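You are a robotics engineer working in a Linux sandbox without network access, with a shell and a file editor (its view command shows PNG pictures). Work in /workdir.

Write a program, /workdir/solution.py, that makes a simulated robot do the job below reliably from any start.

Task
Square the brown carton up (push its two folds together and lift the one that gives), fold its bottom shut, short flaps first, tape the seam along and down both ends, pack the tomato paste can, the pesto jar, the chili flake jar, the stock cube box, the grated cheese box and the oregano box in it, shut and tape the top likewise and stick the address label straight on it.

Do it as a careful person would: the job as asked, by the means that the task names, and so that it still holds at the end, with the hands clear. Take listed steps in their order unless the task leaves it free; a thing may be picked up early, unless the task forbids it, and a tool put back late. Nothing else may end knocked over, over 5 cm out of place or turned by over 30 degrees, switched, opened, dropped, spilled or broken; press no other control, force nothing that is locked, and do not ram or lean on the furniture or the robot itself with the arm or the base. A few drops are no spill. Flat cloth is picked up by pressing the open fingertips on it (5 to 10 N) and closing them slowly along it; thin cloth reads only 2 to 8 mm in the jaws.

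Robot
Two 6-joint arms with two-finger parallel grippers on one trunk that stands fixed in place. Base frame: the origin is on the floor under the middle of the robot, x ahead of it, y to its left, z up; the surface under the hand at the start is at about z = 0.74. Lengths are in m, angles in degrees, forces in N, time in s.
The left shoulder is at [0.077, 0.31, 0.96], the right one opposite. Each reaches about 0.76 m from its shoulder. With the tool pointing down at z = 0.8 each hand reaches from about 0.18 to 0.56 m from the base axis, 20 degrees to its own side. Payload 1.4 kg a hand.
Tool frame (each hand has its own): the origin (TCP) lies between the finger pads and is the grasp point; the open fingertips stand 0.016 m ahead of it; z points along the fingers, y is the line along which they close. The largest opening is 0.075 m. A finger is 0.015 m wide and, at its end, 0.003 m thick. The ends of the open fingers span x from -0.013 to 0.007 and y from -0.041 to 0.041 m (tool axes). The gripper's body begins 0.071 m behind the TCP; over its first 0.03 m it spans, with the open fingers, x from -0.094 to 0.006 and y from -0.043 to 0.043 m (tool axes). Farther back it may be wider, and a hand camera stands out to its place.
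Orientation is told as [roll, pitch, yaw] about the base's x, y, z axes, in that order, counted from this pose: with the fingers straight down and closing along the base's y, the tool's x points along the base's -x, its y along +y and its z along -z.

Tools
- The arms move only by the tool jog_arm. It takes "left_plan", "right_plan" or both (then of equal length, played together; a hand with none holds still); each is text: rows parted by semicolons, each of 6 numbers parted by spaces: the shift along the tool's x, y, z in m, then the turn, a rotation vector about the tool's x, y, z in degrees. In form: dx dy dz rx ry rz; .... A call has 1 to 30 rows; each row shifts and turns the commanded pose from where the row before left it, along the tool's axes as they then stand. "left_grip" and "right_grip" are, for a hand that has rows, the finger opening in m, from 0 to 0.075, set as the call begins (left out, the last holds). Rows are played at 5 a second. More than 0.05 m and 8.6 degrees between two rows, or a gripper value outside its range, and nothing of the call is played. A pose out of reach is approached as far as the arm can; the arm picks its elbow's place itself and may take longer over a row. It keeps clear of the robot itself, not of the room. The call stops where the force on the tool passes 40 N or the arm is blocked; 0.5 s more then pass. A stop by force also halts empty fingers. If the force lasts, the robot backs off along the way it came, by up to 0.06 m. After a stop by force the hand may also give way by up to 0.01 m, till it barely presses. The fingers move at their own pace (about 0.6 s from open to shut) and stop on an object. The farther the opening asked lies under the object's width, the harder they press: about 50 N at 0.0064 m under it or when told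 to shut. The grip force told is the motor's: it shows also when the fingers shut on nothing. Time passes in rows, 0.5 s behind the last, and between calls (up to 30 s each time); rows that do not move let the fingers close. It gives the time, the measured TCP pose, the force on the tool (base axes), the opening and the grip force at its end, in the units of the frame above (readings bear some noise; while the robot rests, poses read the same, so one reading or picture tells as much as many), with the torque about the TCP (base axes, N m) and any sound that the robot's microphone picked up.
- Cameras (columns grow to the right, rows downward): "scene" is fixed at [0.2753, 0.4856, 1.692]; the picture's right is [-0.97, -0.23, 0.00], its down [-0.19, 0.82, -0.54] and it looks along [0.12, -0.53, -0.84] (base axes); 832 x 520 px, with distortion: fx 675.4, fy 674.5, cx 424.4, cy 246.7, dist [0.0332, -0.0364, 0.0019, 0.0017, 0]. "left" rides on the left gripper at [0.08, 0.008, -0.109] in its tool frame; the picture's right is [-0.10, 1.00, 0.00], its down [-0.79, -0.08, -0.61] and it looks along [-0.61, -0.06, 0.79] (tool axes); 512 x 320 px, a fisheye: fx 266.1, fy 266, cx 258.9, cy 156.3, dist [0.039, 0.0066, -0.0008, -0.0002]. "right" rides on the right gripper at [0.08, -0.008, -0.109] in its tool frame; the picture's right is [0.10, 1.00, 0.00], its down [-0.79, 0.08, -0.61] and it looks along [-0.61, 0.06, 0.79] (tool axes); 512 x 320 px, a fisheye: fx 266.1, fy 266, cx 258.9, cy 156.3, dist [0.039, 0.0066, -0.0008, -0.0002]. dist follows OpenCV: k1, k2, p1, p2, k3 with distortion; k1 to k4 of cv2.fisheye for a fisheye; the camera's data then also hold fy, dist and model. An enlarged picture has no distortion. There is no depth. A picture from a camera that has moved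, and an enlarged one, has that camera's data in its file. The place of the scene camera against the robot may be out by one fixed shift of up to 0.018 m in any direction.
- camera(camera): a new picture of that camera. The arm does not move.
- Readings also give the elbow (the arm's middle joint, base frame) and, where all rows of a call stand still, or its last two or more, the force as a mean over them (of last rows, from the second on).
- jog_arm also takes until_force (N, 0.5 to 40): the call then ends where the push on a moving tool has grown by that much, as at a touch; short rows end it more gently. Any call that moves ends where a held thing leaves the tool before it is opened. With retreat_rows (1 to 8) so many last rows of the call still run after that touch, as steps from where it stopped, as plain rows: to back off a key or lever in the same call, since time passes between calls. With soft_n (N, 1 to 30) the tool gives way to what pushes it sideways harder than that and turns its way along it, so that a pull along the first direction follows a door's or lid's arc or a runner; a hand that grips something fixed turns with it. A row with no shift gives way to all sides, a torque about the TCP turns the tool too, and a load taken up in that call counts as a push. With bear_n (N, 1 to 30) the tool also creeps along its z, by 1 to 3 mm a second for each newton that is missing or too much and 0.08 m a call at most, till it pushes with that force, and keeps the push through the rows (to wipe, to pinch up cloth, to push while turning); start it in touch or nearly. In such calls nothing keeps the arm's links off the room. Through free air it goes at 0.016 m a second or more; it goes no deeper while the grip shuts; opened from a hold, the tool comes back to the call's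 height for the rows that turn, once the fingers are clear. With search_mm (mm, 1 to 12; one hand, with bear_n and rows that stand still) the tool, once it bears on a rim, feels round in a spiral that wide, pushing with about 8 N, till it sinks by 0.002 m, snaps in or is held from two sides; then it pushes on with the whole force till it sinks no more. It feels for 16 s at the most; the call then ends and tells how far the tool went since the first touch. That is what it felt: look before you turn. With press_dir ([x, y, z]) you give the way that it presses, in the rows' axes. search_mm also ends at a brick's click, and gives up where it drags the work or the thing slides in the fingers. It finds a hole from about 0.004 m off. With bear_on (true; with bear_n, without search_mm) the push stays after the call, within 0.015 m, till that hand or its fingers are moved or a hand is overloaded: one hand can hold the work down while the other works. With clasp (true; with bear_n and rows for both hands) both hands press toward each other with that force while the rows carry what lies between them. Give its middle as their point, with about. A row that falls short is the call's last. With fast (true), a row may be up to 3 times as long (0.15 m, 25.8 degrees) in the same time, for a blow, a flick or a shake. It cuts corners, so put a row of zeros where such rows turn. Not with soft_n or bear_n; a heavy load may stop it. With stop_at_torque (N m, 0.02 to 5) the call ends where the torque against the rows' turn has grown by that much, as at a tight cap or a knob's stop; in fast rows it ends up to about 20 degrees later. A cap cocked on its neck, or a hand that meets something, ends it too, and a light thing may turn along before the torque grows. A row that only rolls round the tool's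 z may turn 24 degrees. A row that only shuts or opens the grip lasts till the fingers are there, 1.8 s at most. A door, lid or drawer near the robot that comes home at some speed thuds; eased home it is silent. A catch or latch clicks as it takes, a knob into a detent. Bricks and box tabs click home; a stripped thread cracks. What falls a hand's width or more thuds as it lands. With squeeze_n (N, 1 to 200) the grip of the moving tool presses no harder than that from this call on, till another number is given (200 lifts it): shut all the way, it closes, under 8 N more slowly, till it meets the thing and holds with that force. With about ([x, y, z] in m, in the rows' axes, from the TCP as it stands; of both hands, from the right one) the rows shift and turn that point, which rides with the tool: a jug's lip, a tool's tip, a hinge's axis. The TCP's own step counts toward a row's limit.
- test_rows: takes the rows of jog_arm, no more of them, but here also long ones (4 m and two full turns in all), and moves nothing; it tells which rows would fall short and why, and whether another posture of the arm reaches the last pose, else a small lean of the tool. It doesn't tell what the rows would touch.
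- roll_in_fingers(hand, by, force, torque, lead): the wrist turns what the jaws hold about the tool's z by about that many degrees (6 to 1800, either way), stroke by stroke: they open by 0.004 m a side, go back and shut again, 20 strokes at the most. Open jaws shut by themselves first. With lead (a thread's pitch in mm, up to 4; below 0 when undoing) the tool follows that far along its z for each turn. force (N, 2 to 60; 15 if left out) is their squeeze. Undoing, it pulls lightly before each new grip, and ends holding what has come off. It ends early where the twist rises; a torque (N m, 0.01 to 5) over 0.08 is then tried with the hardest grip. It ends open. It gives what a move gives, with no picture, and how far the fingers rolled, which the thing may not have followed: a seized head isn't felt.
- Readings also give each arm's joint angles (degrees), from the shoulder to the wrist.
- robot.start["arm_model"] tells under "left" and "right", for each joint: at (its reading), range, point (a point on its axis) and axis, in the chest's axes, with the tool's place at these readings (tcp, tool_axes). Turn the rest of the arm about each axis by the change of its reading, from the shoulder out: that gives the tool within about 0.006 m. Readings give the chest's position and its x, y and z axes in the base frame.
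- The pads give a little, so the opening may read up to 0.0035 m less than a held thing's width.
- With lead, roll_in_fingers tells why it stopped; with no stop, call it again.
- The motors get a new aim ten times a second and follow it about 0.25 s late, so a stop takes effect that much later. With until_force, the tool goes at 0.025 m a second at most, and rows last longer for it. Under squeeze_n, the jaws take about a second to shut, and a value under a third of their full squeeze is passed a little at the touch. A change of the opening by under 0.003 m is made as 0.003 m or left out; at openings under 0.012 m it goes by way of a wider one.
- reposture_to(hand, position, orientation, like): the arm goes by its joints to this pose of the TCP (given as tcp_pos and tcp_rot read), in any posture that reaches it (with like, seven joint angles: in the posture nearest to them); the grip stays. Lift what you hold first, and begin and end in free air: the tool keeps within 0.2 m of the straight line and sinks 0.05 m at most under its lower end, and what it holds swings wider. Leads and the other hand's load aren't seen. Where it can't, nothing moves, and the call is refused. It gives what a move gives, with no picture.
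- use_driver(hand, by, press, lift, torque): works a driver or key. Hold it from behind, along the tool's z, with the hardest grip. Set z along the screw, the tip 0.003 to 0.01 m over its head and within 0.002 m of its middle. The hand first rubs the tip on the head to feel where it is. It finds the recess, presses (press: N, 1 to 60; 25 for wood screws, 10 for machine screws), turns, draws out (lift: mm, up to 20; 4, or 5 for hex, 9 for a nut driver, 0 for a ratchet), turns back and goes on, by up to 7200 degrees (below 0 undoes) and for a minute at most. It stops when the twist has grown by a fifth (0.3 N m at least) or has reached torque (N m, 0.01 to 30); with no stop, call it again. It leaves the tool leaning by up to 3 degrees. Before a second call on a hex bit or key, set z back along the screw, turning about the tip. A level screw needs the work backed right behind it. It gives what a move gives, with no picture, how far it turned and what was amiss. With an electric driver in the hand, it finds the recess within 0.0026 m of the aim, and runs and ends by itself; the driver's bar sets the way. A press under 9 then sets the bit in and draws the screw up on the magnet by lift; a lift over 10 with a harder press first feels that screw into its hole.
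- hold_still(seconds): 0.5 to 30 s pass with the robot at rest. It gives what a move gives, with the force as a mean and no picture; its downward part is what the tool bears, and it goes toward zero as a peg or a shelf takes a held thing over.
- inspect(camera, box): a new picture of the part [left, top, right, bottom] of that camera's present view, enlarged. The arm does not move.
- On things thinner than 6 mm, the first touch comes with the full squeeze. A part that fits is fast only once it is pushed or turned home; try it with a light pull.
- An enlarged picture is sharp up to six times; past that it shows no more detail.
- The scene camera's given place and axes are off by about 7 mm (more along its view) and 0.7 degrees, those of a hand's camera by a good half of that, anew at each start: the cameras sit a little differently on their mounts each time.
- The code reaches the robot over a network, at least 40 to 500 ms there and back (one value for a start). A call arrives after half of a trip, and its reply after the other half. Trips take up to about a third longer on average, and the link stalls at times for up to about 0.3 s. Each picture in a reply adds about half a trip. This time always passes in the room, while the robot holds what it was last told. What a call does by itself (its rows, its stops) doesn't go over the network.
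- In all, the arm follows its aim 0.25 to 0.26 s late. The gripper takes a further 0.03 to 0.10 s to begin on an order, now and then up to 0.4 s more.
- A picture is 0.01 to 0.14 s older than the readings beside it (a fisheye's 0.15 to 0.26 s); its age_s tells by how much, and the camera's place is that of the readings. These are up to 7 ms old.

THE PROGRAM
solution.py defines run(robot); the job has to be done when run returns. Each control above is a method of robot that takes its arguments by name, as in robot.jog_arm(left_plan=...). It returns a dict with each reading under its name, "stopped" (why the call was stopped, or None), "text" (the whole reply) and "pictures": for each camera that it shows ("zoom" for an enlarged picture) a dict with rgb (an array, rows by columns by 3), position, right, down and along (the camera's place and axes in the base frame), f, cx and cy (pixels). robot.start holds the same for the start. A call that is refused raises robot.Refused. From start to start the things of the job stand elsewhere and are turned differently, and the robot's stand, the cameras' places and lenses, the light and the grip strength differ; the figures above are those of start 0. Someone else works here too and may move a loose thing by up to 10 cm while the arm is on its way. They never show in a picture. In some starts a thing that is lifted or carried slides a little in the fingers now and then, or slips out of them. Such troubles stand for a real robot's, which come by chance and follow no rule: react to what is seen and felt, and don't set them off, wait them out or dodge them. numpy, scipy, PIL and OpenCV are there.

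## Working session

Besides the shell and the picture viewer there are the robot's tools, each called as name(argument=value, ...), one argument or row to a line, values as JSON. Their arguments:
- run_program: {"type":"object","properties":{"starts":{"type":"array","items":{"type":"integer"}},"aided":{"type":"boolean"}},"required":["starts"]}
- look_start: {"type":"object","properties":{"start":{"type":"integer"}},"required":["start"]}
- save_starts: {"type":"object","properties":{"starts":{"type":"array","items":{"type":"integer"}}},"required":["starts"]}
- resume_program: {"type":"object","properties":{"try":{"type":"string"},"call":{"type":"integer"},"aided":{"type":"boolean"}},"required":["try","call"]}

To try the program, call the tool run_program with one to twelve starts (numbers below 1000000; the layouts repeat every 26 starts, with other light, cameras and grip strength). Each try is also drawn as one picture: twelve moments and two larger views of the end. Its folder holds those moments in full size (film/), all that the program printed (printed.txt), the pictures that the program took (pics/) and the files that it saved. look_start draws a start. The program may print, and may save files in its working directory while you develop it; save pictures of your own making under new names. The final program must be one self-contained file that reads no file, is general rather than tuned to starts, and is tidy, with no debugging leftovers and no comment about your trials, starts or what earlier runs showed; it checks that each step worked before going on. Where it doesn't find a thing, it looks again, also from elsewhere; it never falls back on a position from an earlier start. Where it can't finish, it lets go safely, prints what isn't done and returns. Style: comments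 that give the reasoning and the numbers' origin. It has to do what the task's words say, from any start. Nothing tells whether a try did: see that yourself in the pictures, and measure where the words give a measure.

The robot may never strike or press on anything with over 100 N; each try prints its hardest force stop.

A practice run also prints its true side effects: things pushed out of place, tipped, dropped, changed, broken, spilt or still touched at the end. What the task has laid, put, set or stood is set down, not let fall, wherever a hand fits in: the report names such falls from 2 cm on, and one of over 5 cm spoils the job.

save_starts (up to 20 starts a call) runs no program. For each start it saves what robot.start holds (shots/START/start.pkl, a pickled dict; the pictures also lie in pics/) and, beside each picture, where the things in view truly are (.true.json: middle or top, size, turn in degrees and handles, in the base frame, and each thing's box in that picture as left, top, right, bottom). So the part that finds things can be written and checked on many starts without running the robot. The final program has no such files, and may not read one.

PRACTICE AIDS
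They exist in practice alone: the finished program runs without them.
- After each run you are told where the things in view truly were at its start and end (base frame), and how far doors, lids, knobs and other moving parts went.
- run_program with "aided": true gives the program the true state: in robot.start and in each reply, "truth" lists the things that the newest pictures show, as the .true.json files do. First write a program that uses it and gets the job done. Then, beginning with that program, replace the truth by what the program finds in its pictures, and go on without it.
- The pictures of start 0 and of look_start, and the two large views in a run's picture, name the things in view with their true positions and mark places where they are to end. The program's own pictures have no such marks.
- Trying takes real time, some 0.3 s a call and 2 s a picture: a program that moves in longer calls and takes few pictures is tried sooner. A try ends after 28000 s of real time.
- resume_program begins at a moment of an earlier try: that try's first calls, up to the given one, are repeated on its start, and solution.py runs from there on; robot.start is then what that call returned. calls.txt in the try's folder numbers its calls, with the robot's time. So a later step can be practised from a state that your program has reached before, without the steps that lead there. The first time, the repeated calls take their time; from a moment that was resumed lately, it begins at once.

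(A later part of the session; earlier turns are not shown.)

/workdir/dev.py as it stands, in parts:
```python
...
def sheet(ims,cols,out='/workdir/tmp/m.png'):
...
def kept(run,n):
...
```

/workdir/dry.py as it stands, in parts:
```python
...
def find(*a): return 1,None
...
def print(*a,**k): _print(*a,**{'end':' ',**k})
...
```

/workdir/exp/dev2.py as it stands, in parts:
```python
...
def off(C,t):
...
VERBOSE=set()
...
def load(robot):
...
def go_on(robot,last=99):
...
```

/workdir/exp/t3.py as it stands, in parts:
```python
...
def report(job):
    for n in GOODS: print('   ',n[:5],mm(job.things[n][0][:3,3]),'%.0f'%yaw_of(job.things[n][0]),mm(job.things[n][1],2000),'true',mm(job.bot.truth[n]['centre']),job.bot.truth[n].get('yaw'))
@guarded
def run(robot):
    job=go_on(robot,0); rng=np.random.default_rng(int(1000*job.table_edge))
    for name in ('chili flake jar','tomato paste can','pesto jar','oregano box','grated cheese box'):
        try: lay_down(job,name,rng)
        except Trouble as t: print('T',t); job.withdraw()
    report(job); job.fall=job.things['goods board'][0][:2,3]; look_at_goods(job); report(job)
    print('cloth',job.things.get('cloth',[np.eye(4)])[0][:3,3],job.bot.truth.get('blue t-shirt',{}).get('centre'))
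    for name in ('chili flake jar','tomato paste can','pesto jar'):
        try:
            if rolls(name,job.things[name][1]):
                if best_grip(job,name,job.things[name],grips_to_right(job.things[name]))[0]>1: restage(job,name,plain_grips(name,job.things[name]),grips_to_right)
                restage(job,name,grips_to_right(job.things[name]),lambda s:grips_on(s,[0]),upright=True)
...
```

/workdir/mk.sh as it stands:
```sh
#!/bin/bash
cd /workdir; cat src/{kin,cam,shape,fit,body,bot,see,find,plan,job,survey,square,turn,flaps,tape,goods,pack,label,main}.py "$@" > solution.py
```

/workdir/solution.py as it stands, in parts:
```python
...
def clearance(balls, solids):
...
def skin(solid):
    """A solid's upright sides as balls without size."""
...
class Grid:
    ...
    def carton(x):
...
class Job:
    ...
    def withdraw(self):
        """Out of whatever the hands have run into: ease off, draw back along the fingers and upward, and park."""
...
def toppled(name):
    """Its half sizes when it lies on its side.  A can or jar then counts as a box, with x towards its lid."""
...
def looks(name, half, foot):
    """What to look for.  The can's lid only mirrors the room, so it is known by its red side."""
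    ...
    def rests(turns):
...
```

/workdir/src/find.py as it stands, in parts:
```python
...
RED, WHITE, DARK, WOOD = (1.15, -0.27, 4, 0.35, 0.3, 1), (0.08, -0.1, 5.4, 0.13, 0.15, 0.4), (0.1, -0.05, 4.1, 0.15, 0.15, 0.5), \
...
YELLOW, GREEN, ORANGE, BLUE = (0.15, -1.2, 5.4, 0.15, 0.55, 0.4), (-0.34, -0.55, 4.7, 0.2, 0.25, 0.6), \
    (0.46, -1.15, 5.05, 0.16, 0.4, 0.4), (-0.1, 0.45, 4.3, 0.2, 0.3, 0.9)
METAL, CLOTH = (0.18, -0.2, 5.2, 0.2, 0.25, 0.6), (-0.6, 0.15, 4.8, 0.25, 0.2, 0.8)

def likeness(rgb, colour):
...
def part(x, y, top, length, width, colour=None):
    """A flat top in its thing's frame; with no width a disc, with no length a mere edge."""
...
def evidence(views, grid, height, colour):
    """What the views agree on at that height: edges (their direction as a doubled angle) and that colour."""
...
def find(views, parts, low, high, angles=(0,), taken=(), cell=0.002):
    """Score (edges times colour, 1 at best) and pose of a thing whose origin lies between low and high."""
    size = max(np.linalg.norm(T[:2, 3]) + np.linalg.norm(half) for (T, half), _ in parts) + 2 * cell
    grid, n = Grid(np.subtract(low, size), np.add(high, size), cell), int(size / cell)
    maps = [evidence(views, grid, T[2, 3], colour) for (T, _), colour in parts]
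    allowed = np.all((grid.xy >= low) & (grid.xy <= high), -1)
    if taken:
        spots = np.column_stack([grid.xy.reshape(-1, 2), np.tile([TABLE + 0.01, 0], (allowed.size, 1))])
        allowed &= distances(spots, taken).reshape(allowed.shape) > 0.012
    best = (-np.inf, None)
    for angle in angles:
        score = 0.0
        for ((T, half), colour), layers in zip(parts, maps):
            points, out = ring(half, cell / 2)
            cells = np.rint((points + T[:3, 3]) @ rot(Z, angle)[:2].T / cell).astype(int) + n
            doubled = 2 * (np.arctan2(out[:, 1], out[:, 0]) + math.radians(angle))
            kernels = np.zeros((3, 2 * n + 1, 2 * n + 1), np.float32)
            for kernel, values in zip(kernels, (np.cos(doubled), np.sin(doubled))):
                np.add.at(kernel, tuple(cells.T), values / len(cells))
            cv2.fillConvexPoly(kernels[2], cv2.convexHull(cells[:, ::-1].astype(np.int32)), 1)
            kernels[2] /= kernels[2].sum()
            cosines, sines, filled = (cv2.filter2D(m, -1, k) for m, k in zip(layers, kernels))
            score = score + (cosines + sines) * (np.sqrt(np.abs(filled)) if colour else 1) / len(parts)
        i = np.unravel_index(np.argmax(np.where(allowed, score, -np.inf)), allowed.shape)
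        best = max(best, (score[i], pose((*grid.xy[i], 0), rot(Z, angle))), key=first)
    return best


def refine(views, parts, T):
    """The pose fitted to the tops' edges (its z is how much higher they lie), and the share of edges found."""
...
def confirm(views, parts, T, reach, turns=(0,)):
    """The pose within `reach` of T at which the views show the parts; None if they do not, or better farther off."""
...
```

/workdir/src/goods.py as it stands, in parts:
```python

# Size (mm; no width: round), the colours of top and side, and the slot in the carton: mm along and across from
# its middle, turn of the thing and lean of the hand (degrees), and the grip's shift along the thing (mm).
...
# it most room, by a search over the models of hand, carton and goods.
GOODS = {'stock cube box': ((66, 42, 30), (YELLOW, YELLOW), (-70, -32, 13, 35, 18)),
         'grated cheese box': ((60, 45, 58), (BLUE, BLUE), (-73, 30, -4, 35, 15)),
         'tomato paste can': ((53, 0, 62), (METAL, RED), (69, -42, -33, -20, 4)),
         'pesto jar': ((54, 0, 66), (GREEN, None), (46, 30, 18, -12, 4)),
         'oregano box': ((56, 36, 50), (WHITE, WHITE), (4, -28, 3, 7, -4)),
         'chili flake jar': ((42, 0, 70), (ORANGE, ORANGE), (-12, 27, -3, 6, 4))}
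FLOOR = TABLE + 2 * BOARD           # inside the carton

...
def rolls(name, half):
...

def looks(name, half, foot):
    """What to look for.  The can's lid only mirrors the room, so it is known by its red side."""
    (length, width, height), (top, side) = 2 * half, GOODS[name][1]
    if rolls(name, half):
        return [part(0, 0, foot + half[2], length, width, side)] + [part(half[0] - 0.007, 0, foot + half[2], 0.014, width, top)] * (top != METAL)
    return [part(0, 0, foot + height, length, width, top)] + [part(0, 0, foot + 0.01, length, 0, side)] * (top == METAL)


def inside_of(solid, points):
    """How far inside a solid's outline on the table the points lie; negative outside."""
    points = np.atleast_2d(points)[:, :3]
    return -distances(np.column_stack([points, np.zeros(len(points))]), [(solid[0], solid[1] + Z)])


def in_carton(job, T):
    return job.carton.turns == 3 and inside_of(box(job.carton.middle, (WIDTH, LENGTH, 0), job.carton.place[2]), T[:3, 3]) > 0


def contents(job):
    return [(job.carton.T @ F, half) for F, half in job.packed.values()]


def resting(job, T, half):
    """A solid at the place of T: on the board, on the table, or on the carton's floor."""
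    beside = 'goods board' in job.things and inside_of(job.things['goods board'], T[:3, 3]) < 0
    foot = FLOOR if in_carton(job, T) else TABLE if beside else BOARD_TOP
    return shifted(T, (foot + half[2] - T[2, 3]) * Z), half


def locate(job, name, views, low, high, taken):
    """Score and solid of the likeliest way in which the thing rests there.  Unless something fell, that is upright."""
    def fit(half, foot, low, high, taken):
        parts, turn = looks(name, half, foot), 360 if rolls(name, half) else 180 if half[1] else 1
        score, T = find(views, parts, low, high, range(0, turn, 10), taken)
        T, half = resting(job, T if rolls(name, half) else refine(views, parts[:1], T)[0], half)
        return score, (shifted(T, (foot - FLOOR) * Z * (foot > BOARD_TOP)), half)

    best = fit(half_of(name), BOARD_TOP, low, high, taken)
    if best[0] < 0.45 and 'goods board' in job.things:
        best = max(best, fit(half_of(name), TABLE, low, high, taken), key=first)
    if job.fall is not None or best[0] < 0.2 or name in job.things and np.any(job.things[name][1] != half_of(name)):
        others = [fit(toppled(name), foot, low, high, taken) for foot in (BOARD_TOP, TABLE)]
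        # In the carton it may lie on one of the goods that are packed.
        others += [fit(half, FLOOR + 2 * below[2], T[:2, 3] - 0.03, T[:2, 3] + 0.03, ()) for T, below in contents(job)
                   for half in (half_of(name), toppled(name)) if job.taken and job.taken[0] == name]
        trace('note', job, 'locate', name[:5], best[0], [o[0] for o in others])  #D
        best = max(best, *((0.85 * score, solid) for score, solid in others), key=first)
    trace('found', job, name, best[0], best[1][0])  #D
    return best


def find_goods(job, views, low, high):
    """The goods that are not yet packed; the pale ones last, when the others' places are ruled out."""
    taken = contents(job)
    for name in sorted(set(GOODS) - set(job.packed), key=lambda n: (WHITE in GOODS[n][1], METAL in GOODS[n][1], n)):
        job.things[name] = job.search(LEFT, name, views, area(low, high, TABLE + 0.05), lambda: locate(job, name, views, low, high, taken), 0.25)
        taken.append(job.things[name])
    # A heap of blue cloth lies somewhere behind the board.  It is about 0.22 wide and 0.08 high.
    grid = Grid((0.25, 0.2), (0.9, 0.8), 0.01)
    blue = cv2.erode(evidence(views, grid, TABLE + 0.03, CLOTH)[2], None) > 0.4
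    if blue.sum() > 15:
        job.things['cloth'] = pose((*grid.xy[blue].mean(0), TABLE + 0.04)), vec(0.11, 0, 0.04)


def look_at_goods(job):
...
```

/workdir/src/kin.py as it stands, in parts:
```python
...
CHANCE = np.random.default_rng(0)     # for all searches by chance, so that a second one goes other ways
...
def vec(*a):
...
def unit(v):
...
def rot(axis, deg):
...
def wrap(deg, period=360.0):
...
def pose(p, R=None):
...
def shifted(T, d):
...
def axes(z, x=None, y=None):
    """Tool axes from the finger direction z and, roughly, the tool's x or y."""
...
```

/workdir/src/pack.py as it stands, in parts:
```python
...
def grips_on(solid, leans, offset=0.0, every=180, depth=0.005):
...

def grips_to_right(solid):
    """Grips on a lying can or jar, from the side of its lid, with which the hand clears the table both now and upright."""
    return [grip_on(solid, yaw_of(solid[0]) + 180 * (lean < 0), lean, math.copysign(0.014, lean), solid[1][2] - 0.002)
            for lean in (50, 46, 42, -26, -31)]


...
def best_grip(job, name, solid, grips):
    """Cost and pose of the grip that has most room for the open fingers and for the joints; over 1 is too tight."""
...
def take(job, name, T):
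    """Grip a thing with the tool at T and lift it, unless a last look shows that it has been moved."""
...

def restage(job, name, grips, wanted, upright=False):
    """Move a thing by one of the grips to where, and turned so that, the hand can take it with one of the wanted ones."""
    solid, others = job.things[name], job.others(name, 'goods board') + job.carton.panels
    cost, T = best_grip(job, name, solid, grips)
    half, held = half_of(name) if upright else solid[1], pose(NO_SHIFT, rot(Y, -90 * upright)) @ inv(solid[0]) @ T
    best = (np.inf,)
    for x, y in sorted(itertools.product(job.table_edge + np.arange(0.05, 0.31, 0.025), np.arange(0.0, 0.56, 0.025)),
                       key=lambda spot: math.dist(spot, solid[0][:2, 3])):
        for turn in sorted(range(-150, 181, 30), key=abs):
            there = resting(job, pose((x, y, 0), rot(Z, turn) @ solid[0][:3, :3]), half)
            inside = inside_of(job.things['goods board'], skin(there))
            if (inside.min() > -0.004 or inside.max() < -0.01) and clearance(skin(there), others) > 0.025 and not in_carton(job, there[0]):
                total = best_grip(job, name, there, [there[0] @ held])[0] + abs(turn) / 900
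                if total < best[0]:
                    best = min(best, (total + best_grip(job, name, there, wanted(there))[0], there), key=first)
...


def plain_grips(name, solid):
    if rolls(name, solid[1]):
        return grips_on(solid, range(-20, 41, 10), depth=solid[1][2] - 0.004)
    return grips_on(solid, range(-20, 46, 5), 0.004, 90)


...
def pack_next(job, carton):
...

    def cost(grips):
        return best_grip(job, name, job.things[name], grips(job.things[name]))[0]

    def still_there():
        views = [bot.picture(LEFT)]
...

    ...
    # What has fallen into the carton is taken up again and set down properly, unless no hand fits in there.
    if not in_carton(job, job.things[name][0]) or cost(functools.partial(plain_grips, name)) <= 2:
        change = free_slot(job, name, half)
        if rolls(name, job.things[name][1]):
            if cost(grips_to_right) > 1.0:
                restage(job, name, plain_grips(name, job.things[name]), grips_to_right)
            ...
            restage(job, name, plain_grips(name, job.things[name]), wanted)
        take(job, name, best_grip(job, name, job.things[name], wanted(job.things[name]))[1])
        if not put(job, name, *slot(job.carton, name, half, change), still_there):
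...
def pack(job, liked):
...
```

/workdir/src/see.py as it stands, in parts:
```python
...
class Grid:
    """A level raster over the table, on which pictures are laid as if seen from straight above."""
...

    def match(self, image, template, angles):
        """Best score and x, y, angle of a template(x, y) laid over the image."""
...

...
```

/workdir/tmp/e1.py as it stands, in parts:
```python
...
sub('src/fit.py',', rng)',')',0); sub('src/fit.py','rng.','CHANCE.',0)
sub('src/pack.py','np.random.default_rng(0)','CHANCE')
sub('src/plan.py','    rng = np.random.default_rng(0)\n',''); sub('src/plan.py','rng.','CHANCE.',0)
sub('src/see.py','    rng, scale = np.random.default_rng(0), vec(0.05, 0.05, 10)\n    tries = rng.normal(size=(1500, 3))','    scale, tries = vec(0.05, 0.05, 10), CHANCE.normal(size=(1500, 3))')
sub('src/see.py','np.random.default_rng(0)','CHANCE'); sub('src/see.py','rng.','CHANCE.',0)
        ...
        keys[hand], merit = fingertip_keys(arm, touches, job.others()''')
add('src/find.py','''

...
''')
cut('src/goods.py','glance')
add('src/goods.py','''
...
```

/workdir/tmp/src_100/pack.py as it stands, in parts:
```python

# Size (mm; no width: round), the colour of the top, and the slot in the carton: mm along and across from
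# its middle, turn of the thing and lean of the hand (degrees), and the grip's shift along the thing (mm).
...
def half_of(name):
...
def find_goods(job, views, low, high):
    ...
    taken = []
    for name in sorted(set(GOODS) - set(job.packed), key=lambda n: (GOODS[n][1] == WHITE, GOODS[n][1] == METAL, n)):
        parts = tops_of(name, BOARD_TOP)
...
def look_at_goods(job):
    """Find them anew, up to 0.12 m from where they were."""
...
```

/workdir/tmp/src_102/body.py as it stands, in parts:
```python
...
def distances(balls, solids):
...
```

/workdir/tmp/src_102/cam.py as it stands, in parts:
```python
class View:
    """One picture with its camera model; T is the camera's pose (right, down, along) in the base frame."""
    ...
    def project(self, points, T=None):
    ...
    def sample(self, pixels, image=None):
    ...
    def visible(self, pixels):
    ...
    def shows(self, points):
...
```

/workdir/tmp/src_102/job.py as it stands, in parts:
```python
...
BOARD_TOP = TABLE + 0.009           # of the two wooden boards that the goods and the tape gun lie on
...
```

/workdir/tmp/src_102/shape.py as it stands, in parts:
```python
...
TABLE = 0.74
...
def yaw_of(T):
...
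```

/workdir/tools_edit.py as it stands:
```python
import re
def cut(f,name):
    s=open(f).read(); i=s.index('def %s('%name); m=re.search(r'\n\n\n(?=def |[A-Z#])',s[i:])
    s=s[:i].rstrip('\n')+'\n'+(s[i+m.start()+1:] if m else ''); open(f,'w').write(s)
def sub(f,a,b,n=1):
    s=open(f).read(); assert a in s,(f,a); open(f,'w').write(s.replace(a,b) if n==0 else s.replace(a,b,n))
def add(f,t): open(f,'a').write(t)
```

```bash
cd /workdir && ls runs/101_start56/*.pkl runs/096_start57/*.txt runs/096_start56/views* | xargs -n1 basename | tr '\n' ' '; grep -h "true" runs/101_start{56,60,61}/out.txt | cut -c1-110 | awk 'NR%12>6||NR%12==0' | head -20; python3 -c "
from dev import *
ims=[]
for r,n in (('101_start56',96),('101_start60',84),('101_start61',100)):
    V,T=kept(r,n); ims+=[v.rgb for v in V[:3]]
sheet(ims,3)"
```

```text
views_0064_carton.pkl views_0076_carton.pkl views_0099_carton.pkl views_0129_carton.pkl views_0149_carton.pkl views_0160_carton.pkl views_0180_carton.pkl views_0260_carton.pkl views_0272_carton.pkl views_0283_carton.pkl views_0286_carton.pkl views_0289_carton.pkl views_0300_carton.pkl views_0311_carton.pkl views_0341_carton.pkl views_0374_over.pkl views_0394_over.pkl views_0425_carton.pkl views_0427_carton.pkl views_0445_carton.pkl views_0464_over.pkl views_0485_over.pkl views_0506_over.pkl views_0537_carton.pkl views_0539_carton.pkl views_0557_carton.pkl views_0581_carton.pkl views_0602_carton.pkl calls.txt out.txt printed.txt ck_101.80_0.3076.pkl ck_196.50_0.4353.pkl goods_0096.pkl views_0096_goods.pkl [oregano 73 e0,5]    stock 579,366,764 92 66,42,30 true 580,362,764 94.0
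    grate 482,358,778 99 60,45,58 true 482,354,778 99.0
    tomat 588,267,780 -0 53,0,62 true 588,262,780 90.0
    pesto 487,254,776 90 66,54,54 true 486,254,776 -1.0
    orega 384,351,774 92 56,36,50 true 384,346,774 93.0
    chili 422,246,784 0 42,0,70 true 422,241,784 105.0
    stock 619,239,764 90 66,42,30 true 619,235,764 90.0
    grate 523,235,778 97 60,45,58 true 521,233,778 95.0
    tomat 622,138,780 -0 53,0,62 true 621,135,780 86.0
    pesto 524,134,782 0 54,0,66 true 523,133,782 91.0
    orega 424,232,774 90 56,36,50 true 423,231,774 89.0
    chili 429,134,770 -105 70,42,42 true 428,132,770 166.0
[chili 34 e3,24][grated 53 e1,2][pesto 53 e0,5][stock 57 e0,3][tomato 37 e3,2][oregano 71 e1,1]    stock 619,2
    grate 522,235,778 94 60,45,58 true 521,233,778 95.0
    tomat 624,137,780 -0 53,0,62 true 621,135,780 86.0
    pesto 523,138,782 -0 54,0,66 true 523,133,782 91.0
    orega 424,232,774 90 56,36,50 true 423,231,774 89.0
    chili 431,156,784 -0 42,0,70 true 428,132,770 166.0
[oregano 53 e-1,3]    stock 357,227,764 86 66,42,30 true 357,224,764 -95.0
    grate 455,219,778 89 60,45,58 true 455,217,778 -90.0
```

View /workdir/tmp/m.png

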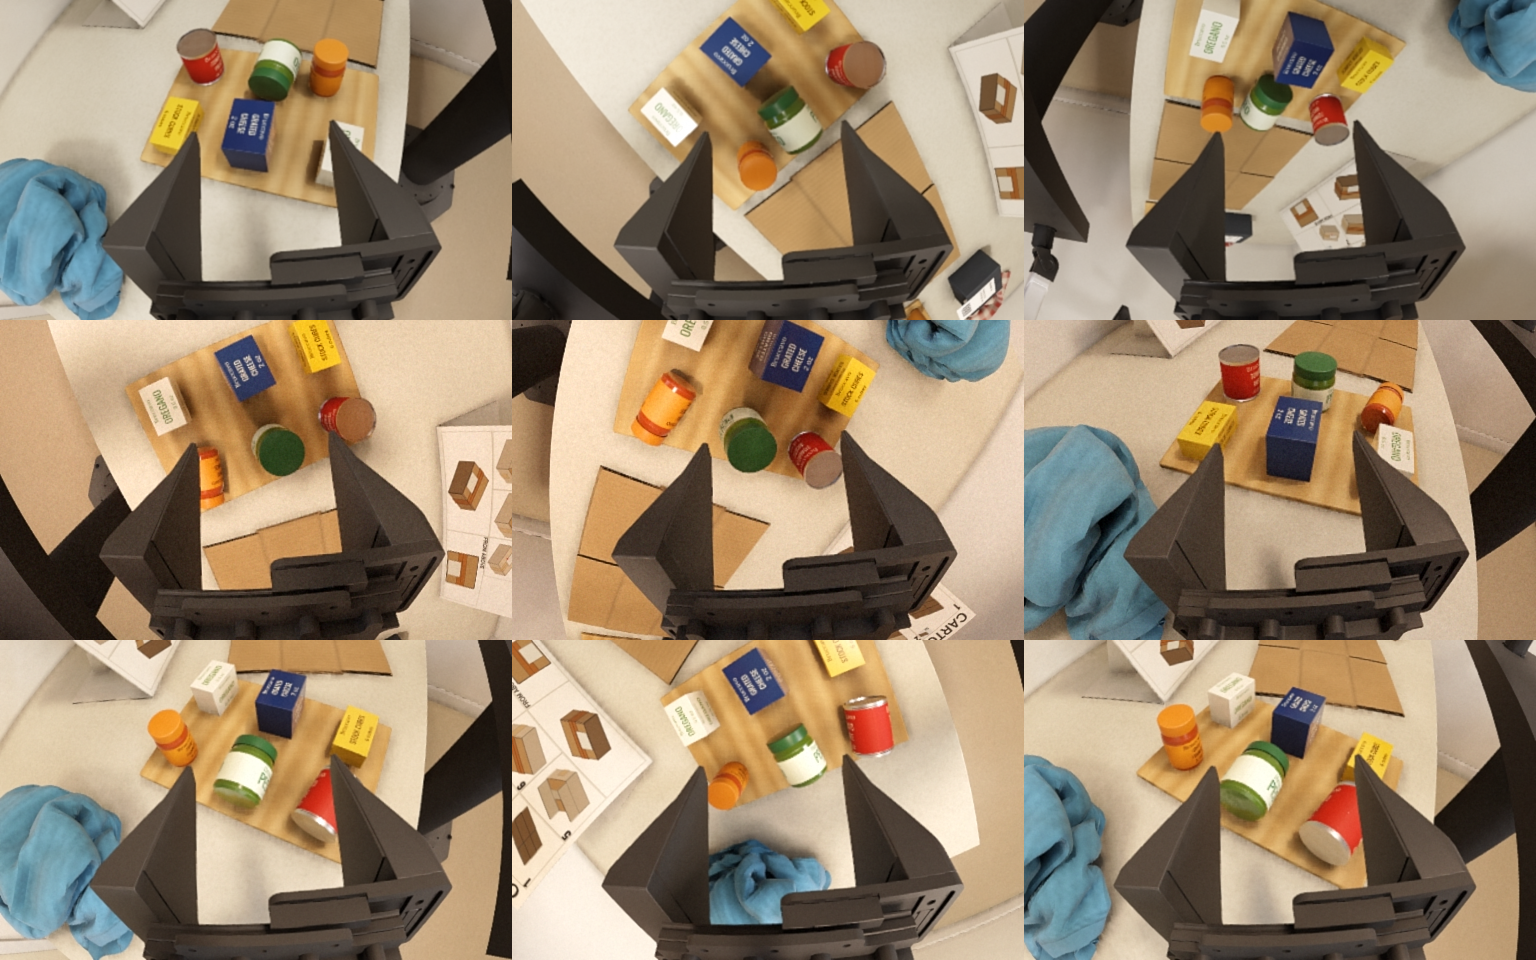

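```bash
cd /workdir && cat src/cam.py | sed -n 1,85p | grep -n "def \|\"\"\"" ; cat > tmp/c1.py <<'E'
import sys; sys.path.insert(0,'/workdir')
from dev import *
S={'tomato paste can':(.0265,.031),'pesto jar':(.027,.033),'chili flake jar':(.021,.035)}
for name,(r,h) in S.items():
    rows={}
    for run,n in (('101_start56',96),('101_start60',84),('101_start61',100)):
        V,T=kept(run,n); t=T.get(name)
        if not t: continue
        c=vec(*t['centre']); up=c[2]>0.749+h-0.002; ax=Z if up else rot(Z,t['yaw']+90)@X
        R=axes(ax,x=np.cross(ax,vec(.3,.5,.1)))
        for v in V:
            for s in np.arange(-0.9,1,0.2):
                N=np.array([R@rot(Z,a)@X for a in range(0,360,10)]); P=c+r*N+s*h*ax
                ok=(np.sum(N*unit(v.T[:3,3]-P),1)>0.6)&v.shows(P)
                if ok.any(): L=np.log(v.sample(v.project(P[ok]),v.smooth)+8); rows.setdefault(round(s,1),[]).append(np.c_[L[:,0]-L[:,1],L[:,2]-L[:,1],L[:,1]])
    print(name)
    for s,a in rows.items(): a=np.vstack(a); print('  %.1f'%s,np.round(np.median(a,0),2),np.round((np.percentile(a,80,0)-np.percentile(a,20,0))/1.68,2))
E
python3 tmp/c1.py
```

```text
4:    """One picture with its camera model; T is the camera's pose (right, down, along) in the base frame."""
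6:    def __init__(self, pic):
18:    def _distort(self, xy):
28:    def _bend(self, angle):
33:    def project(self, points, T=None):
43:    def rays(self, pixels, T=None):
58:    def on_plane(self, pixels, height):
62:    def inside(self, pixels, border=0):
66:    def sample(self, pixels, image=None):
70:    def hide(self, balls):
71:        """Mark the pixels that these balls (the robot) may cover."""
78:    def visible(self, pixels):
83:    def shows(self, points):Traceback (most recent call last):
  File "/workdir/tmp/c1.py", line 15, in <module>
    if ok.any(): L=np.log(v.sample(v.project(P[ok]),v.smooth)+8); rows.setdefault(round(s,1),[]).append(np.c_[L[:,0]-L[:,1],L[:,2]-L[:,1],L[:,1]])
                                                                                                                     ~^^^^^
IndexError: index 1 is out of bounds for axis 1 with size 1
```

```bash
cd /workdir && sed -n 30,42p src/cam.py; sed -n 62,85p src/cam.py; sed -i 's/v.sample(v.project(P\[ok\]),v.smooth)/v.sample(v.project(P[ok])[None],v.smooth)[0]/' tmp/c1.py; python3 tmp/c1.py
```

```text
        k = self.dist
        return 1 + a2 * (k[0] + a2 * (k[1] + a2 * (k[2] + a2 * k[3])))

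    def project(self, points, T=None):
        p = apply(inv(self.T if T is None else T), points)
        if self.model == 'fisheye':
            r = np.maximum(np.hypot(p[..., 0], p[..., 1]), 1e-9)
            angle = np.minimum(np.arctan2(r, p[..., 2]), 1.8)
            xy = p[..., :2] * (angle * self._bend(angle) / r)[..., None]
        else:
            xy = self._distort(p[..., :2] / np.maximum(p[..., 2:], 1e-3))
        return xy * self.f + self.c

    def inside(self, pixels, border=0):
        u, v = pixels[..., 0], pixels[..., 1]
        return (u >= border) & (v >= border) & (u <= self.w - 1 - border) & (v <= self.h - 1 - border)

    def sample(self, pixels, image=None):
        m = np.asarray(pixels, np.float32)
        return cv2.remap(self.rgb if image is None else image, m[..., 0], m[..., 1], cv2.INTER_LINEAR)

    def hide(self, balls):
        """Mark the pixels that these balls (the robot) may cover."""
        local = apply(inv(self.T), balls[:, :3])
        distance = np.linalg.norm(local, axis=1)
        seen = (local[:, 2] > 0.3 * distance) & (distance > balls[:, 3] + 0.06)
        for p, r, d in zip(self.project(balls[seen, :3]), balls[seen, 3], distance[seen]):
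            cv2.circle(self.hidden, (int(p[0]), int(p[1])), int(self.f[0] * (r + 0.007) / d), 1, -1)

    def visible(self, pixels):
        u = np.clip(pixels[..., 0], 0, self.w - 1).astype(int)
        v = np.clip(pixels[..., 1], 0, self.h - 1).astype(int)
        return self.inside(pixels, 2) & (self.hidden[v, u] == 0)

    def shows(self, points):
        sight = points.reshape(-1, 3) - self.T[:3, 3]
        return self.visible(self.project(points)) & (ray_hits(self.T[:3, 3], sight, self.screens) > 1).reshape(points.shape[:-1])
tomato paste can
  -0.9 [ 0.21 -0.18  4.92] [0.38 0.15 0.61]
  -0.7 [ 1.18 -0.39  4.  ] [0.32 0.12 0.53]
  -0.5 [ 1.25 -0.45  3.92] [0.28 0.13 0.53]
  -0.3 [ 1.33 -0.47  3.98] [0.29 0.14 0.47]
  -0.1 [ 1.31 -0.49  3.98] [0.3  0.14 0.43]
  0.1 [ 1.14 -0.42  4.15] [0.39 0.15 0.44]
  0.3 [ 1.17 -0.45  4.11] [0.33 0.16 0.43]
  0.5 [ 1.08 -0.39  4.2 ] [0.33 0.15 0.39]
  0.7 [ 1.08 -0.48  4.12] [0.23 0.11 0.35]
  0.9 [ 0.34 -0.28  4.8 ] [0.18 0.12 0.15]
pesto jar
  -0.9 [-0.04 -0.62  4.87] [0.15 0.37 0.16]
  -0.7 [ 0.01 -0.16  5.29] [0.06 0.29 0.53]
  -0.5 [ 0.02 -0.1   5.43] [0.02 0.05 0.12]
  -0.3 [ 0.02 -0.11  5.42] [0.02 0.06 0.12]
  -0.1 [ 0.01 -0.11  5.43] [0.02 0.05 0.14]
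  0.1 [ 0.01 -0.1   5.44] [0.02 0.05 0.12]
  0.3 [-0.04 -0.4   5.07] [0.07 0.52 0.34]
  0.5 [-0.15 -0.9   4.67] [0.05 0.21 0.16]
  0.7 [-0.25 -0.65  4.7 ] [0.12 0.25 0.24]
  0.9 [-0.26 -0.57  4.67] [0.18 0.13 0.21]
chili flake jar
  -0.3 [ 0.51 -1.44  4.92] [0.1  0.27 0.31]
  -0.1 [ 0.47 -1.34  5.  ] [0.1  0.35 0.25]
  0.1 [ 0.49 -1.28  4.9 ] [0.12 0.26 0.29]
  0.3 [ 0.84 -0.96  4.43] [0.08 0.21 0.17]
  0.5 [ 0.79 -0.92  4.49] [0.12 0.23 0.21]
  0.7 [ 0.55 -1.28  4.86] [0.1  0.17 0.29]
  0.9 [ 0.45 -1.03  4.99] [0.11 0.37 0.17]
  -0.9 [ 0.71 -1.25  4.32] [0.1  0.2  0.25]
  -0.7 [ 0.59 -1.44  4.74] [0.14 0.28 0.41]
  -0.5 [ 0.56 -1.47  4.83] [0.13 0.31 0.37]
```

```bash
cd /workdir && cat > tmp/cyl.py <<'E'
OLIVE, RUST, AMBER = (-0.15, -0.75, 4.7, 0.15, 0.3, 0.4), (0.82, -0.95, 4.45, 0.15, 0.3, 0.4), (0.52, -1.35, 4.9, 0.15, 0.4, 0.5)
# The colours of the can and the jars in five bands from foot to lid.
BANDS = {'tomato paste can': (RED,) * 5, 'pesto jar': (OLIVE, WHITE, WHITE, OLIVE, GREEN), 'chili flake jar': (AMBER, AMBER, AMBER, RUST, AMBER)}


def banded(views, name, middles, axes_):
    """For cans or jars with these middles and axes: how well the bands' colours are seen on them, and not just beside them."""
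    radius, _, half = half_of(name)
    one = unit(np.cross(axes_, (0.1, 0.2, 1)))
    normals = np.stack([math.cos(a) * one + math.sin(a) * np.cross(axes_, one) for a in np.radians(range(0, 360, 20))], 1)
    on, beside = np.zeros((2, 2, len(middles)))
    for view in views:
        facing = (normals * unit(view.T[:3, 3] - middles)[:, None]).sum(2)
        end_on = (axes_ * unit(view.T[:3, 3] - middles)).sum(1)[:, None]

        def add(total, along, out, colour, weight):
            pixels = view.project((middles + along * axes_)[:, None] + (radius + out) * normals)
            weight = weight * view.visible(pixels)
            total += (weight * likeness(view.sample(pixels, view.smooth), colour)).sum(1), weight.sum(1)

        for along, colour in zip(np.linspace(-0.85, 0.85, 5) * half, BANDS[name]):
            add(on, along, 0.0, colour, np.maximum(facing, 0))
            add(beside, along, 0.005, colour, (np.abs(facing) < 0.2) * (colour != WHITE))
        for end, colour in ((-1, BANDS[name][0]), (1, BANDS[name][-1])):
            add(beside, end * (half + 0.005), 0.002, colour, 0.5 * (end * end_on * facing < 0))
    return on[0] / (on[1] + 10) - beside[0] / (beside[1] + 10)


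def roll_on(views, name, solid):
    """Score and solid of a can or jar near this one, upright or lying like it, by its bands."""
    T, half = solid
    tries = CHANCE.normal(size=(600, 3)) * (1, 1, 8)
    for spread in (0.3, 0.15, 0.07, 0.0):
        middles, turns = T[:3, 3] + tries * (0.012, 0.012, 0), np.radians(yaw_of(T) + 20 * tries[:, 2])
        along = np.column_stack([np.cos(turns), np.sin(turns), 0 * turns]) if half[1] else np.tile(Z, (len(tries), 1))
        scores = banded(views, name, middles, along)
        best = np.argsort(-scores)[:8]
        tries = np.vstack([tries[best], np.repeat(tries[best], 25, 0) + spread * CHANCE.normal(size=(200, 3))])
    return scores[best[0]], (pose(middles[best[0]], rot(Z, math.degrees(turns[best[0]]))), half)
E
cat > tmp/c2.py <<'E'
exec(open('/workdir/off.py').read()); exec(open('/workdir/tmp/cyl.py').read())
def kept(run,n):
    f=glob.glob('/workdir/runs/%s*/views_%04d_*.pkl'%(run,n))[0]; vs,T=pickle.load(open(f,'rb')); out=[]
    for a in vs:
        V=View.__new__(View); V.__dict__.update(a); V.screens=[]; V.smooth=cv2.GaussianBlur(V.rgb.astype(np.float32),(0,0),0.7); out.append(V)
    return out,T
for run,n in (('101_start56',96),('101_start60',84),('101_start61',100),('102_start74',454)):
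    V,T=kept(run,n); low,high=pickle.load(open('/workdir/runs/%s/goods_%04d.pkl'%(run,n),'rb'))
    for name in BANDS:
        t=T.get(name)
        if not t or run[:3]=='102' and name[0]!='c': continue
        c=vec(*t['centre']); up=c[2]>0.749+half_of(name)[2]-0.002; print(run[-2:],name[:5],'up ' if up else 'LIE',end=' ')
        for half in (half_of(name),toppled(name)):
            t0=time.time(); s,F=find(V,looks(name,half,BOARD_TOP),low,high,range(0,360 if half[1] else 1,10))
            s2,(G,_)=roll_on(V,name,(shifted(F,(BOARD_TOP+half[2])*Z),half))
            print('| %.2f e%s -> %.2f e%s %s'%(s,np.rint(1000*(F[:2,3]-c[:2])),s2,np.rint(1000*(G[:2,3]-c[:2])),'%.0f'%wrap(yaw_of(G)-t['yaw']-90,360) if half[1] and not up else ''),end='')
        print(' %.1fs'%(time.time()-t0))
E
python3 tmp/c2.py; grep -n "def unit" -A3 src/kin.py
```

```text
56 tomat up  | 0.47 e[-0.  6.] -> 0.37 e[3. 3.] | 0.13 e[-10.   5.] -> 0.23 e[-12.   4.]  1.0s
56 pesto LIE | 0.11 e[-5. 49.] -> 0.15 e[ 2. 28.] | 0.35 e[1. 0.] -> 0.55 e[4. 4.] 7 2.0s
56 chili up  | 0.56 e[1. 4.] -> 0.33 e[1. 2.] | 0.19 e[ 2. -1.] -> 0.25 e[ 2. -3.]  2.1s
60 tomat up  | 0.43 e[-1.  3.] -> 0.33 e[3. 2.] | 0.11 e[-22.   6.] -> 0.20 e[-3. 10.]  1.2s
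60 pesto up  | 0.58 e[0. 2.] -> 0.17 e[ 1. -2.] | 0.36 e[ 87. 105.] -> 0.29 e[131.  91.]  2.4s
60 chili LIE | 0.31 e[ 3. 23.] -> 0.15 e[ -3. -14.] | 0.23 e[196. 104.] -> 0.10 e[176.  89.] 16 2.2s
61 tomat LIE | 0.14 e[-17.  11.] -> 0.18 e[  2. -28.] | 0.35 e[0. 3.] -> 0.46 e[-1. -1.] -176 1.0s
61 pesto LIE | 0.11 e[-9.  4.] -> 0.21 e[ 6. 46.] | 0.36 e[0. 7.] -> 0.60 e[-1.  2.] 1 2.1s
61 chili up  | 0.60 e[-1.  3.] -> 0.59 e[ 2. -1.] | 0.25 e[2. 2.] -> 0.44 e[ 6. -3.]  2.7s
74 chili up  | 0.51 e[-3.  3.] -> 0.45 e[2. 2.] | 0.28 e[-192. -376.] -> 0.14 e[-195. -375.]  2.4s
28:def unit(v):
29-    v = np.asarray(v, float)
30-    return v / np.linalg.norm(v, axis=-1, keepdims=True)
31-
```

```bash
cd /workdir && python3 - <<'E'
from tools_edit import *
sub('src/find.py',"METAL, CLOTH =","OLIVE, RUST, AMBER = (-0.15, -0.75, 4.7, 0.15, 0.3, 0.4), (0.82, -0.95, 4.45, 0.15, 0.3, 0.4), (0.52, -1.35, 4.9, 0.15, 0.4, 0.5)\nMETAL, CLOTH =")
s=open('src/goods.py').read()
s=s.replace('''FLOOR = TABLE''','''# The colours of the round ones in five bands from foot to lid.
BANDS = {'tomato paste can': (RED,) * 5, 'pesto jar': (OLIVE, WHITE, WHITE, OLIVE, GREEN), 'chili flake jar': (AMBER, AMBER, AMBER, RUST, AMBER)}
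FLOOR = TABLE''')
s=s.replace('the colours of top and side,','the colour of the top,')
for a,b in (('(YELLOW, YELLOW)','YELLOW'),('(BLUE, BLUE)','BLUE'),('(METAL, RED)','METAL'),('(GREEN, None)','GREEN'),('(WHITE, WHITE)','WHITE'),('(ORANGE, ORANGE)','ORANGE')): s=s.replace(a,b)
i=s.index('def looks'); j=s.index('def inside_of')
s=s[:i]+'''def looks(name, half, foot):
    """The top to look for.  The can's lid only mirrors the room, so it is also known by its red side."""
    (length, width, height), top = 2 * half, GOODS[name][1]
    return [part(0, 0, foot + height, length, width, top)] + [part(0, 0, foot + 0.01, length, 0, RED)] * (top == METAL)


def banded(views, name, middles, lids):
    """For a can or jar with these middles and its lid in these directions: how well the views show its colours on it, and not beside it."""
    radius, _, half = half_of(name)
    one = unit(np.cross(lids, (0.1, 0.2, 1)))
    normals = np.stack([math.cos(a) * one + math.sin(a) * np.cross(lids, one) for a in np.radians(range(0, 360, 20))], 1)
    on, beside = np.zeros((2, 2, len(middles)))

    def add(total, view, along, out, colour, weight):
        pixels = view.project((middles + along * lids)[:, None] + out * normals)
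        weight = weight * view.visible(pixels)
        total += (weight * likeness(view.sample(pixels, view.smooth), colour)).sum(1), weight.sum(1)

    for view in views:
        sight = unit(view.T[:3, 3] - middles)
        facing, end_on = (normals * sight[:, None]).sum(2), (lids * sight).sum(1)[:, None]
        add(on, view, half, 0.7 * radius, GOODS[name][1], np.maximum(end_on, 0))
        for along, colour in zip(np.linspace(-0.85, 0.85, 5) * half, BANDS[name]):
            add(on, view, along, radius, colour, np.maximum(facing, 0))
            add(beside, view, along, radius + 0.005, colour, (np.abs(facing) < 0.2) * (colour != WHITE))
        for end, colour in ((-1, BANDS[name][0]), (1, BANDS[name][-1])):
            add(beside, view, end * (half + 0.005), radius + 0.002, colour, 0.5 * (end * end_on * facing < 0))
    return on[0] / (on[1] + 10) - beside[0] / (beside[1] + 10)


def fit_bands(views, name, solid):
    """Score and solid of the can or jar that fits best near this one, upright or lying as it is."""
    T, half = solid
    tries = CHANCE.normal(size=(600, 3)) * (1, 1, 8)
    for spread in (0.3, 0.15, 0.07, 0.0):
        middles, turns = T[:3, 3] + tries * (0.012, 0.012, 0), np.radians(20 * tries[:, 2])
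        scores = banded(views, name, middles, np.column_stack([np.cos(turns), np.sin(turns), 0 * turns]) if half[1] else np.tile(Z, (len(tries), 1)))
        best = np.argsort(-scores)[:8]
        tries = np.vstack([tries[best], np.repeat(tries[best], 25, 0) + spread * CHANCE.normal(size=(200, 3))])
    return scores[best[0]], (pose(middles[best[0]], rot(Z, math.degrees(turns[best[0]]))), half)


'''+s[j:]
i=s.index('def locate'); j=s.index('def find_goods')
s=s[:i]+'''def locate(job, name, views, low, high, taken):
    """Score and solid of the likeliest way in which the thing rests there.  Unless something fell, that is upright."""
    def fit(half, foot, low, high, taken=()):
        parts = looks(name, half, foot)
        score, T = find(views, parts, low, high, range(0, 180 if half[1] else 1, 10), taken)
        T, half = resting(job, refine(views, parts[:1], T)[0], half)
        return score, (shifted(T, (foot - FLOOR) * Z * (foot > BOARD_TOP)), half)

    best, ways = fit(half_of(name), BOARD_TOP, low, high, taken), (half_of(name), toppled(name))
    if best[0] < 0.45 and 'goods board' in job.things:
        best = max(best, fit(half_of(name), TABLE, low, high, taken), key=first)
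    if job.fall is not None or best[0] < 0.2 or name in job.things and np.any(job.things[name][1] != half_of(name)):
        # In the carton it may lie on one of the goods that are packed.
        tops = [(T, FLOOR + 2 * below[2]) for T, below in contents(job) if job.taken and job.taken[0] == name]
        if name in BANDS:
            grid = Grid(low, high, 0.004)
            colour = cv2.GaussianBlur(evidence(views, grid, BOARD_TOP + 0.03, BANDS[name][-1])[2], (0, 0), 3)
            peaks = colour == cv2.dilate(colour, np.ones((15, 15)))
            guesses = [resting(job, pose((*spot, 0)), half) for spot in grid.xy[peaks][np.argsort(-colour[peaks])[:3]] for half in ways]
            guesses += [(pose((*T[:2, 3], foot + half[2])), half) for T, foot in tops for half in ways]
            fits = [fit_bands(views, name, guess) for guess in guesses]
            trace('note', job, 'bands', name[:5], [float(f[0]) for f in fits])  #D
            score, (T, half) = best = max(fits, key=first)
            if not rolls(name, half):
                best = max(score, best[0]), fit(half, T[2, 3] - half[2], T[:2, 3] - 0.012, T[:2, 3] + 0.012)[1]
        else:
            others = [fit(toppled(name), foot, low, high, taken) for foot in (BOARD_TOP, TABLE)]
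            others += [fit(half, foot, T[:2, 3] - 0.03, T[:2, 3] + 0.03) for T, foot in tops for half in ways]
            trace('note', job, 'locate', name[:5], float(best[0]), [float(o[0]) for o in others])  #D
            best = max(best, *((0.85 * score, solid) for score, solid in others), key=first)
    trace('found', job, name, best[0], best[1][0])  #D
    return best


'''+s[j:]
s=s.replace("best = max(score, best[0]), fit(","best = score, fit(")
s=s.replace("key=lambda n: (WHITE in GOODS[n][1], METAL in GOODS[n][1], n)","key=lambda n: (GOODS[n][1] == WHITE, GOODS[n][1] == METAL, n)")
s=s.replace('''    T, half = solid
    return confirm(''','''    T, half = solid
    if rolls(name, half):
        score, (found, _) = fit_bands(views, name, solid)
        trace('glance', None, 'roll', score, found[:3, 3] - T[:3, 3])  #D
        return found if score > 0.25 and np.linalg.norm(found[:3, 3] - T[:3, 3]) < 1.5 * reach else None
    return confirm(''')
open('src/goods.py','w').write(s)
E
cat > tmp/c2.py <<'E'
exec(open('/workdir/off.py').read())
class _U(pickle.Unpickler):
    def persistent_load(self,p): return globals()[p[2:]]
def kept(run,n):
    f=glob.glob('/workdir/runs/%s*/views_%04d_*.pkl'%(run,n))[0]; vs,T=pickle.load(open(f,'rb')); out=[]
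    for a in vs:
        V=View.__new__(View); V.__dict__.update(a); V.screens=[]; V.smooth=cv2.GaussianBlur(V.rgb.astype(np.float32),(0,0),0.7); out.append(V)
    return out,T
def trace(what,job,*a):
    if what=='note': print(a[0][0],np.round(a[-1],2),end=' ')
for run,n in (('101_start56',96),('101_start60',84),('101_start61',100),('102_start74',454)):
    V,T=kept(run,n); low,high=pickle.load(open('/workdir/runs/%s/goods_%04d.pkl'%(run,n),'rb'))
    job=next(j for j in (_U(open(f,'rb')).load() for f in glob.glob('/workdir/runs/%s/ck_*.pkl'%run)) if j.bot.n==n)
    for name in GOODS:
        t=T.get(name)
        if not t or name in job.packed: continue
        c=vec(*t['centre']); up=c[2]>0.749+half_of(name)[2]-0.002; print(run[-2:],name[:5],'up ' if up else 'LIE',end=' '); t0=time.time()
        s,(G,half)=locate(job,name,V,np.maximum(low,(job.table_edge,-1)),high,contents(job))
        print('-> %.2f %s e%s %s'%(s,'up' if (half==half_of(name)).all() else 'LIE',np.rint(1000*(G[:3,3]-c)),'%.0f'%wrap(yaw_of(G)-t['yaw']-90,360) if rolls(name,half) else ''),'%.1fs'%(time.time()-t0))
E
python3 tmp/c2.py
```

```text
56 stock up  l [0.36 0.49] -> 0.66 up e[-1.  4.  0.]  1.6s
56 grate up  l [0.32 0.31] -> 0.65 up e[0. 4. 0.]  1.6s
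56 tomat up  b [0.47 0.29 0.29 0.19 0.25 0.15] -> 0.47 up e[-0.  5.  0.]  2.5s
56 pesto LIE b [0.16 0.49 0.28 0.31 0.22 0.32] -> 0.49 LIE e[2. 1. 0.] 1 2.4s
56 orega up  l [0.31 0.32] -> 0.74 up e[0. 5. 0.]  1.7s
56 chili up  b [0.44 0.22 0.06 0.08 0.03 0.03] -> 0.44 up e[2. 4. 0.]  2.0s
60 stock up  l [0.37 0.42] -> 0.60 up e[-0.  3.  0.]  1.8s
60 grate up  l [0.3  0.28] -> 0.55 up e[1. 2. 0.]  2.2s
60 tomat up  b [0.45 0.2  0.42 0.17 0.16 0.17] -> 0.45 up e[-0.  3.  0.]  3.0s
60 pesto up  b [0.39 0.28 0.16 0.23 0.1  0.31] -> 0.39 up e[-0.  3.  0.]  2.1s
60 orega up  l [0.35 0.38] -> 0.72 up e[1. 1. 0.]  1.8s
60 chili LIE b [0.16 0.33 0.08 0.11 0.06 0.05] -> 0.33 LIE e[1. 2. 0.] -4 2.2s
61 stock up  l [0.23 0.36] -> 0.53 up e[0. 3. 0.]  1.7s
61 grate up  l [0.37 0.35] -> 0.67 up e[-0.  2.  0.]  1.8s
61 tomat LIE b [0.45 0.51 0.33 0.25 0.26 0.26] -> 0.51 LIE e[-1. -2. -1.] 4 3.5s
61 pesto LIE b [0.17 0.45 0.15 0.56 0.11 0.11] -> 0.56 LIE e[-1.  2.  0.] 1 2.6s
61 orega up  l [0.41 0.39] -> 0.54 up e[-1.  3.  0.]  1.7s
61 chili up  b [0.63 0.41 0.09 0.04 0.04 0.05] -> 0.63 up e[-2.  5.  0.]  2.2s
74 chili up  b [0.55 0.31 0.09 0.13 0.11 0.1  0.09 0.14 0.08 0.08 0.02 0.04 0.02 0.04 0.08 0.05] -> 0.55 up e[-2.  2.  0.]  4.7s
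```

```bash
cd /workdir && python3 - <<'E'
from tools_edit import *
sub('src/goods.py','''        add(on, view, half, 0.7 * radius, GOODS[name][1], np.maximum(end_on, 0))
''','''        if GOODS[name][1] == METAL:
            add(beside, view, half * np.sign(end_on), 0.7 * radius, RED, 0.7 * np.abs(end_on))
        else:
            add(on, view, half, 0.7 * radius, GOODS[name][1], np.maximum(end_on, 0))
''')
sub('src/goods.py','''            peaks = colour == cv2.dilate(colour, np.ones((15, 15)))
''','''            peaks = (colour == cv2.dilate(colour, np.ones((15, 15)))) & grid.clear_of(taken)
''')
sub('src/find.py','''    allowed = np.all((grid.xy >= low) & (grid.xy <= high), -1)
    if taken:
        spots = np.column_stack([grid.xy.reshape(-1, 2), np.tile([TABLE + 0.01, 0], (allowed.size, 1))])
        allowed &= distances(spots, taken).reshape(allowed.shape) > 0.012
''','''    allowed = np.all((grid.xy >= low) & (grid.xy <= high), -1) & grid.clear_of(taken)
''')
sub('src/see.py','''    def match(''','''    def clear_of(self, solids):
        """Where the middle of another thing may lie, with these standing on the table."""
        spots = np.column_stack([self.xy.reshape(-1, 2), np.tile([TABLE + 0.01, 0], (self.xy.size // 2, 1))])
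        return distances(spots, solids).reshape(self.xy.shape[:2]) > 0.012 if solids else True

    def match(''')
E
python3 tmp/c2.py | grep " b "
```

```text
56 tomat up  b [ 0.36  0.23  0.    0.01 -0.    0.01] -> 0.36 up e[-0.  5.  0.]  2.2s
56 pesto LIE b [0.16 0.49 0.28 0.31 0.22 0.32] -> 0.49 LIE e[2. 1. 0.] 1 2.1s
56 chili up  b [0.44 0.22 0.06 0.08 0.03 0.03] -> 0.44 up e[2. 4. 0.]  1.8s
60 tomat up  b [0.33 0.19 0.03 0.02 0.   0.01] -> 0.33 up e[-0.  3.  0.]  3.2s
60 pesto up  b [0.39 0.28 0.16 0.23 0.1  0.31] -> 0.39 up e[-0.  3.  0.]  1.8s
60 chili LIE b [0.16 0.33 0.08 0.11 0.06 0.05] -> 0.33 LIE e[1. 2. 0.] -4 2.0s
61 tomat LIE b [0.16 0.46 0.02 0.01 0.   0.01] -> 0.46 LIE e[-1. -1. -1.] -176 2.4s
61 pesto LIE b [0.17 0.45 0.15 0.56 0.11 0.11] -> 0.56 LIE e[-1.  2.  0.] 1 2.0s
61 chili up  b [0.63 0.41 0.09 0.04 0.04 0.05] -> 0.63 up e[-2.  5.  0.]  2.0s
74 chili up  b [0.55 0.31 0.11 0.1  0.03 0.05 0.09 0.14 0.08 0.08 0.02 0.04 0.02 0.04 0.08 0.05] -> 0.55 up e[-2.  2.  0.]  5.4s
```

```bash
cd /workdir && python3 - <<'E'
from tools_edit import *
sub('src/pack.py','''def restage(job, name, grips, wanted, upright=False):
    """Move a thing by one of the grips to where, and turned so that, the hand can take it with one of the wanted ones."""
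    solid, others = job.things[name], job.others(name, 'goods board') + job.carton.panels
    cost, T = best_grip(job, name, solid, grips)
''','''def restage(job, name, grips, wanted, room=0.025):
    """Move a thing by one of the grips to where, and turned so that, the hand can take it with one of the wanted ones."""
    solid, others, upright = job.things[name], job.others(name, 'goods board') + job.carton.panels, grips is grips_to_right
    cost, T = best_grip(job, name, solid, grips(solid))
''')
sub('src/pack.py','clearance(skin(there), others) > 0.025','clearance(skin(there), others) > room')
sub('src/pack.py','''def plain_grips(name, solid):
    if rolls(name, solid[1]):
        return grips_on(solid, range(-20, 41, 10), depth=solid[1][2] - 0.004)
    return grips_on(solid, range(-20, 46, 5), 0.004, 90)
''','''def ease_of_taking(job, name, grips=None):
    """The cost of the best of those grips, or of any plain one, as the thing now rests."""
    return best_grip(job, name, job.things[name], (grips or plain_grips(name))(job.things[name]))[0]


def make_ready(job, name, wanted):
    """Have the thing stand upright where the hand can take it with one of the wanted grips."""
    if min(ease_of_taking(job, name, wanted), ease_of_taking(job, name)) > 1.5:
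        gap, other = min((clearance(skin(job.things[name]), [job.things[n]]) if n in job.things else 1, n) for n in GOODS if n != name)
        if gap < 0.05:
            restage(job, other, plain_grips(other), plain_grips(other), 0.07)
    if rolls(name, job.things[name][1]):
        if ease_of_taking(job, name, grips_to_right) > 1.0:
            restage(job, name, plain_grips(name), grips_to_right)
        restage(job, name, grips_to_right, wanted)
    if ease_of_taking(job, name, wanted) > 1.0:
        restage(job, name, plain_grips(name), wanted)
''')
sub('src/pack.py','''def grips_to_right(solid):''','''def plain_grips(name):
    def grips(solid):
        if rolls(name, solid[1]):
            return grips_on(solid, range(-20, 41, 10), depth=solid[1][2] - 0.004)
        return grips_on(solid, range(-20, 46, 5), 0.004, 90)

    return grips


def grips_to_right(solid):''')
sub('src/pack.py','''    def cost(grips):
        return best_grip(job, name, job.things[name], grips(job.things[name]))[0]

''','')
s=open('src/pack.py').read(); i=s.index("        if rolls(name, job.things[name][1]):\n            if cost("); j=s.index("        take(job, name, best_grip(job, name, job.things[name], wanted")
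s=s[:i]+"        make_ready(job, name, wanted)\n"+s[j:]
s=s.replace('cost(functools.partial(plain_grips, name)) <= 2','ease_of_taking(job, name) <= 2').replace('ease_of_taking','grip_cost')
open('src/pack.py','w').write(s)
s=open('exp/t3.py').read(); i=s.index('@guarded')
open('exp/t4.py','w').write(s[:i]+'''@guarded
def run(robot):
    job=load(robot)
    if job.stage>1:
        VERBOSE.update(('steer','spy')); return go_on(robot,job.stage)
    job.fall=job.things['goods board'][0][:2,3]; look_at_goods(job); report(job)
    for name in ('chili flake jar','tomato paste can','pesto jar'):
        try:
            if rolls(name,job.things[name][1]): make_ready(job,name,lambda s:grips_on(s,[0]))
        except Trouble as t: print('T',t); job.withdraw()
    job.fall=None; look_at_goods(job); report(job)
''')
E
./mk.sh exp/dev2.py exp/t4.py; python3 -m pyflakes solution.py 2>/dev/null | head; cat tmp/p3.py
```

```text
exec(open('/workdir/dry.py').read())
for run in ['100_start60','100_start65','100_start66','096_start57','096_start59','100_start62'][int(sys.argv[1])::2]:
    t=time.time(); print('\n',run); through(ck(run,9),9,14); print('%.0fs'%(time.time()-t))
```

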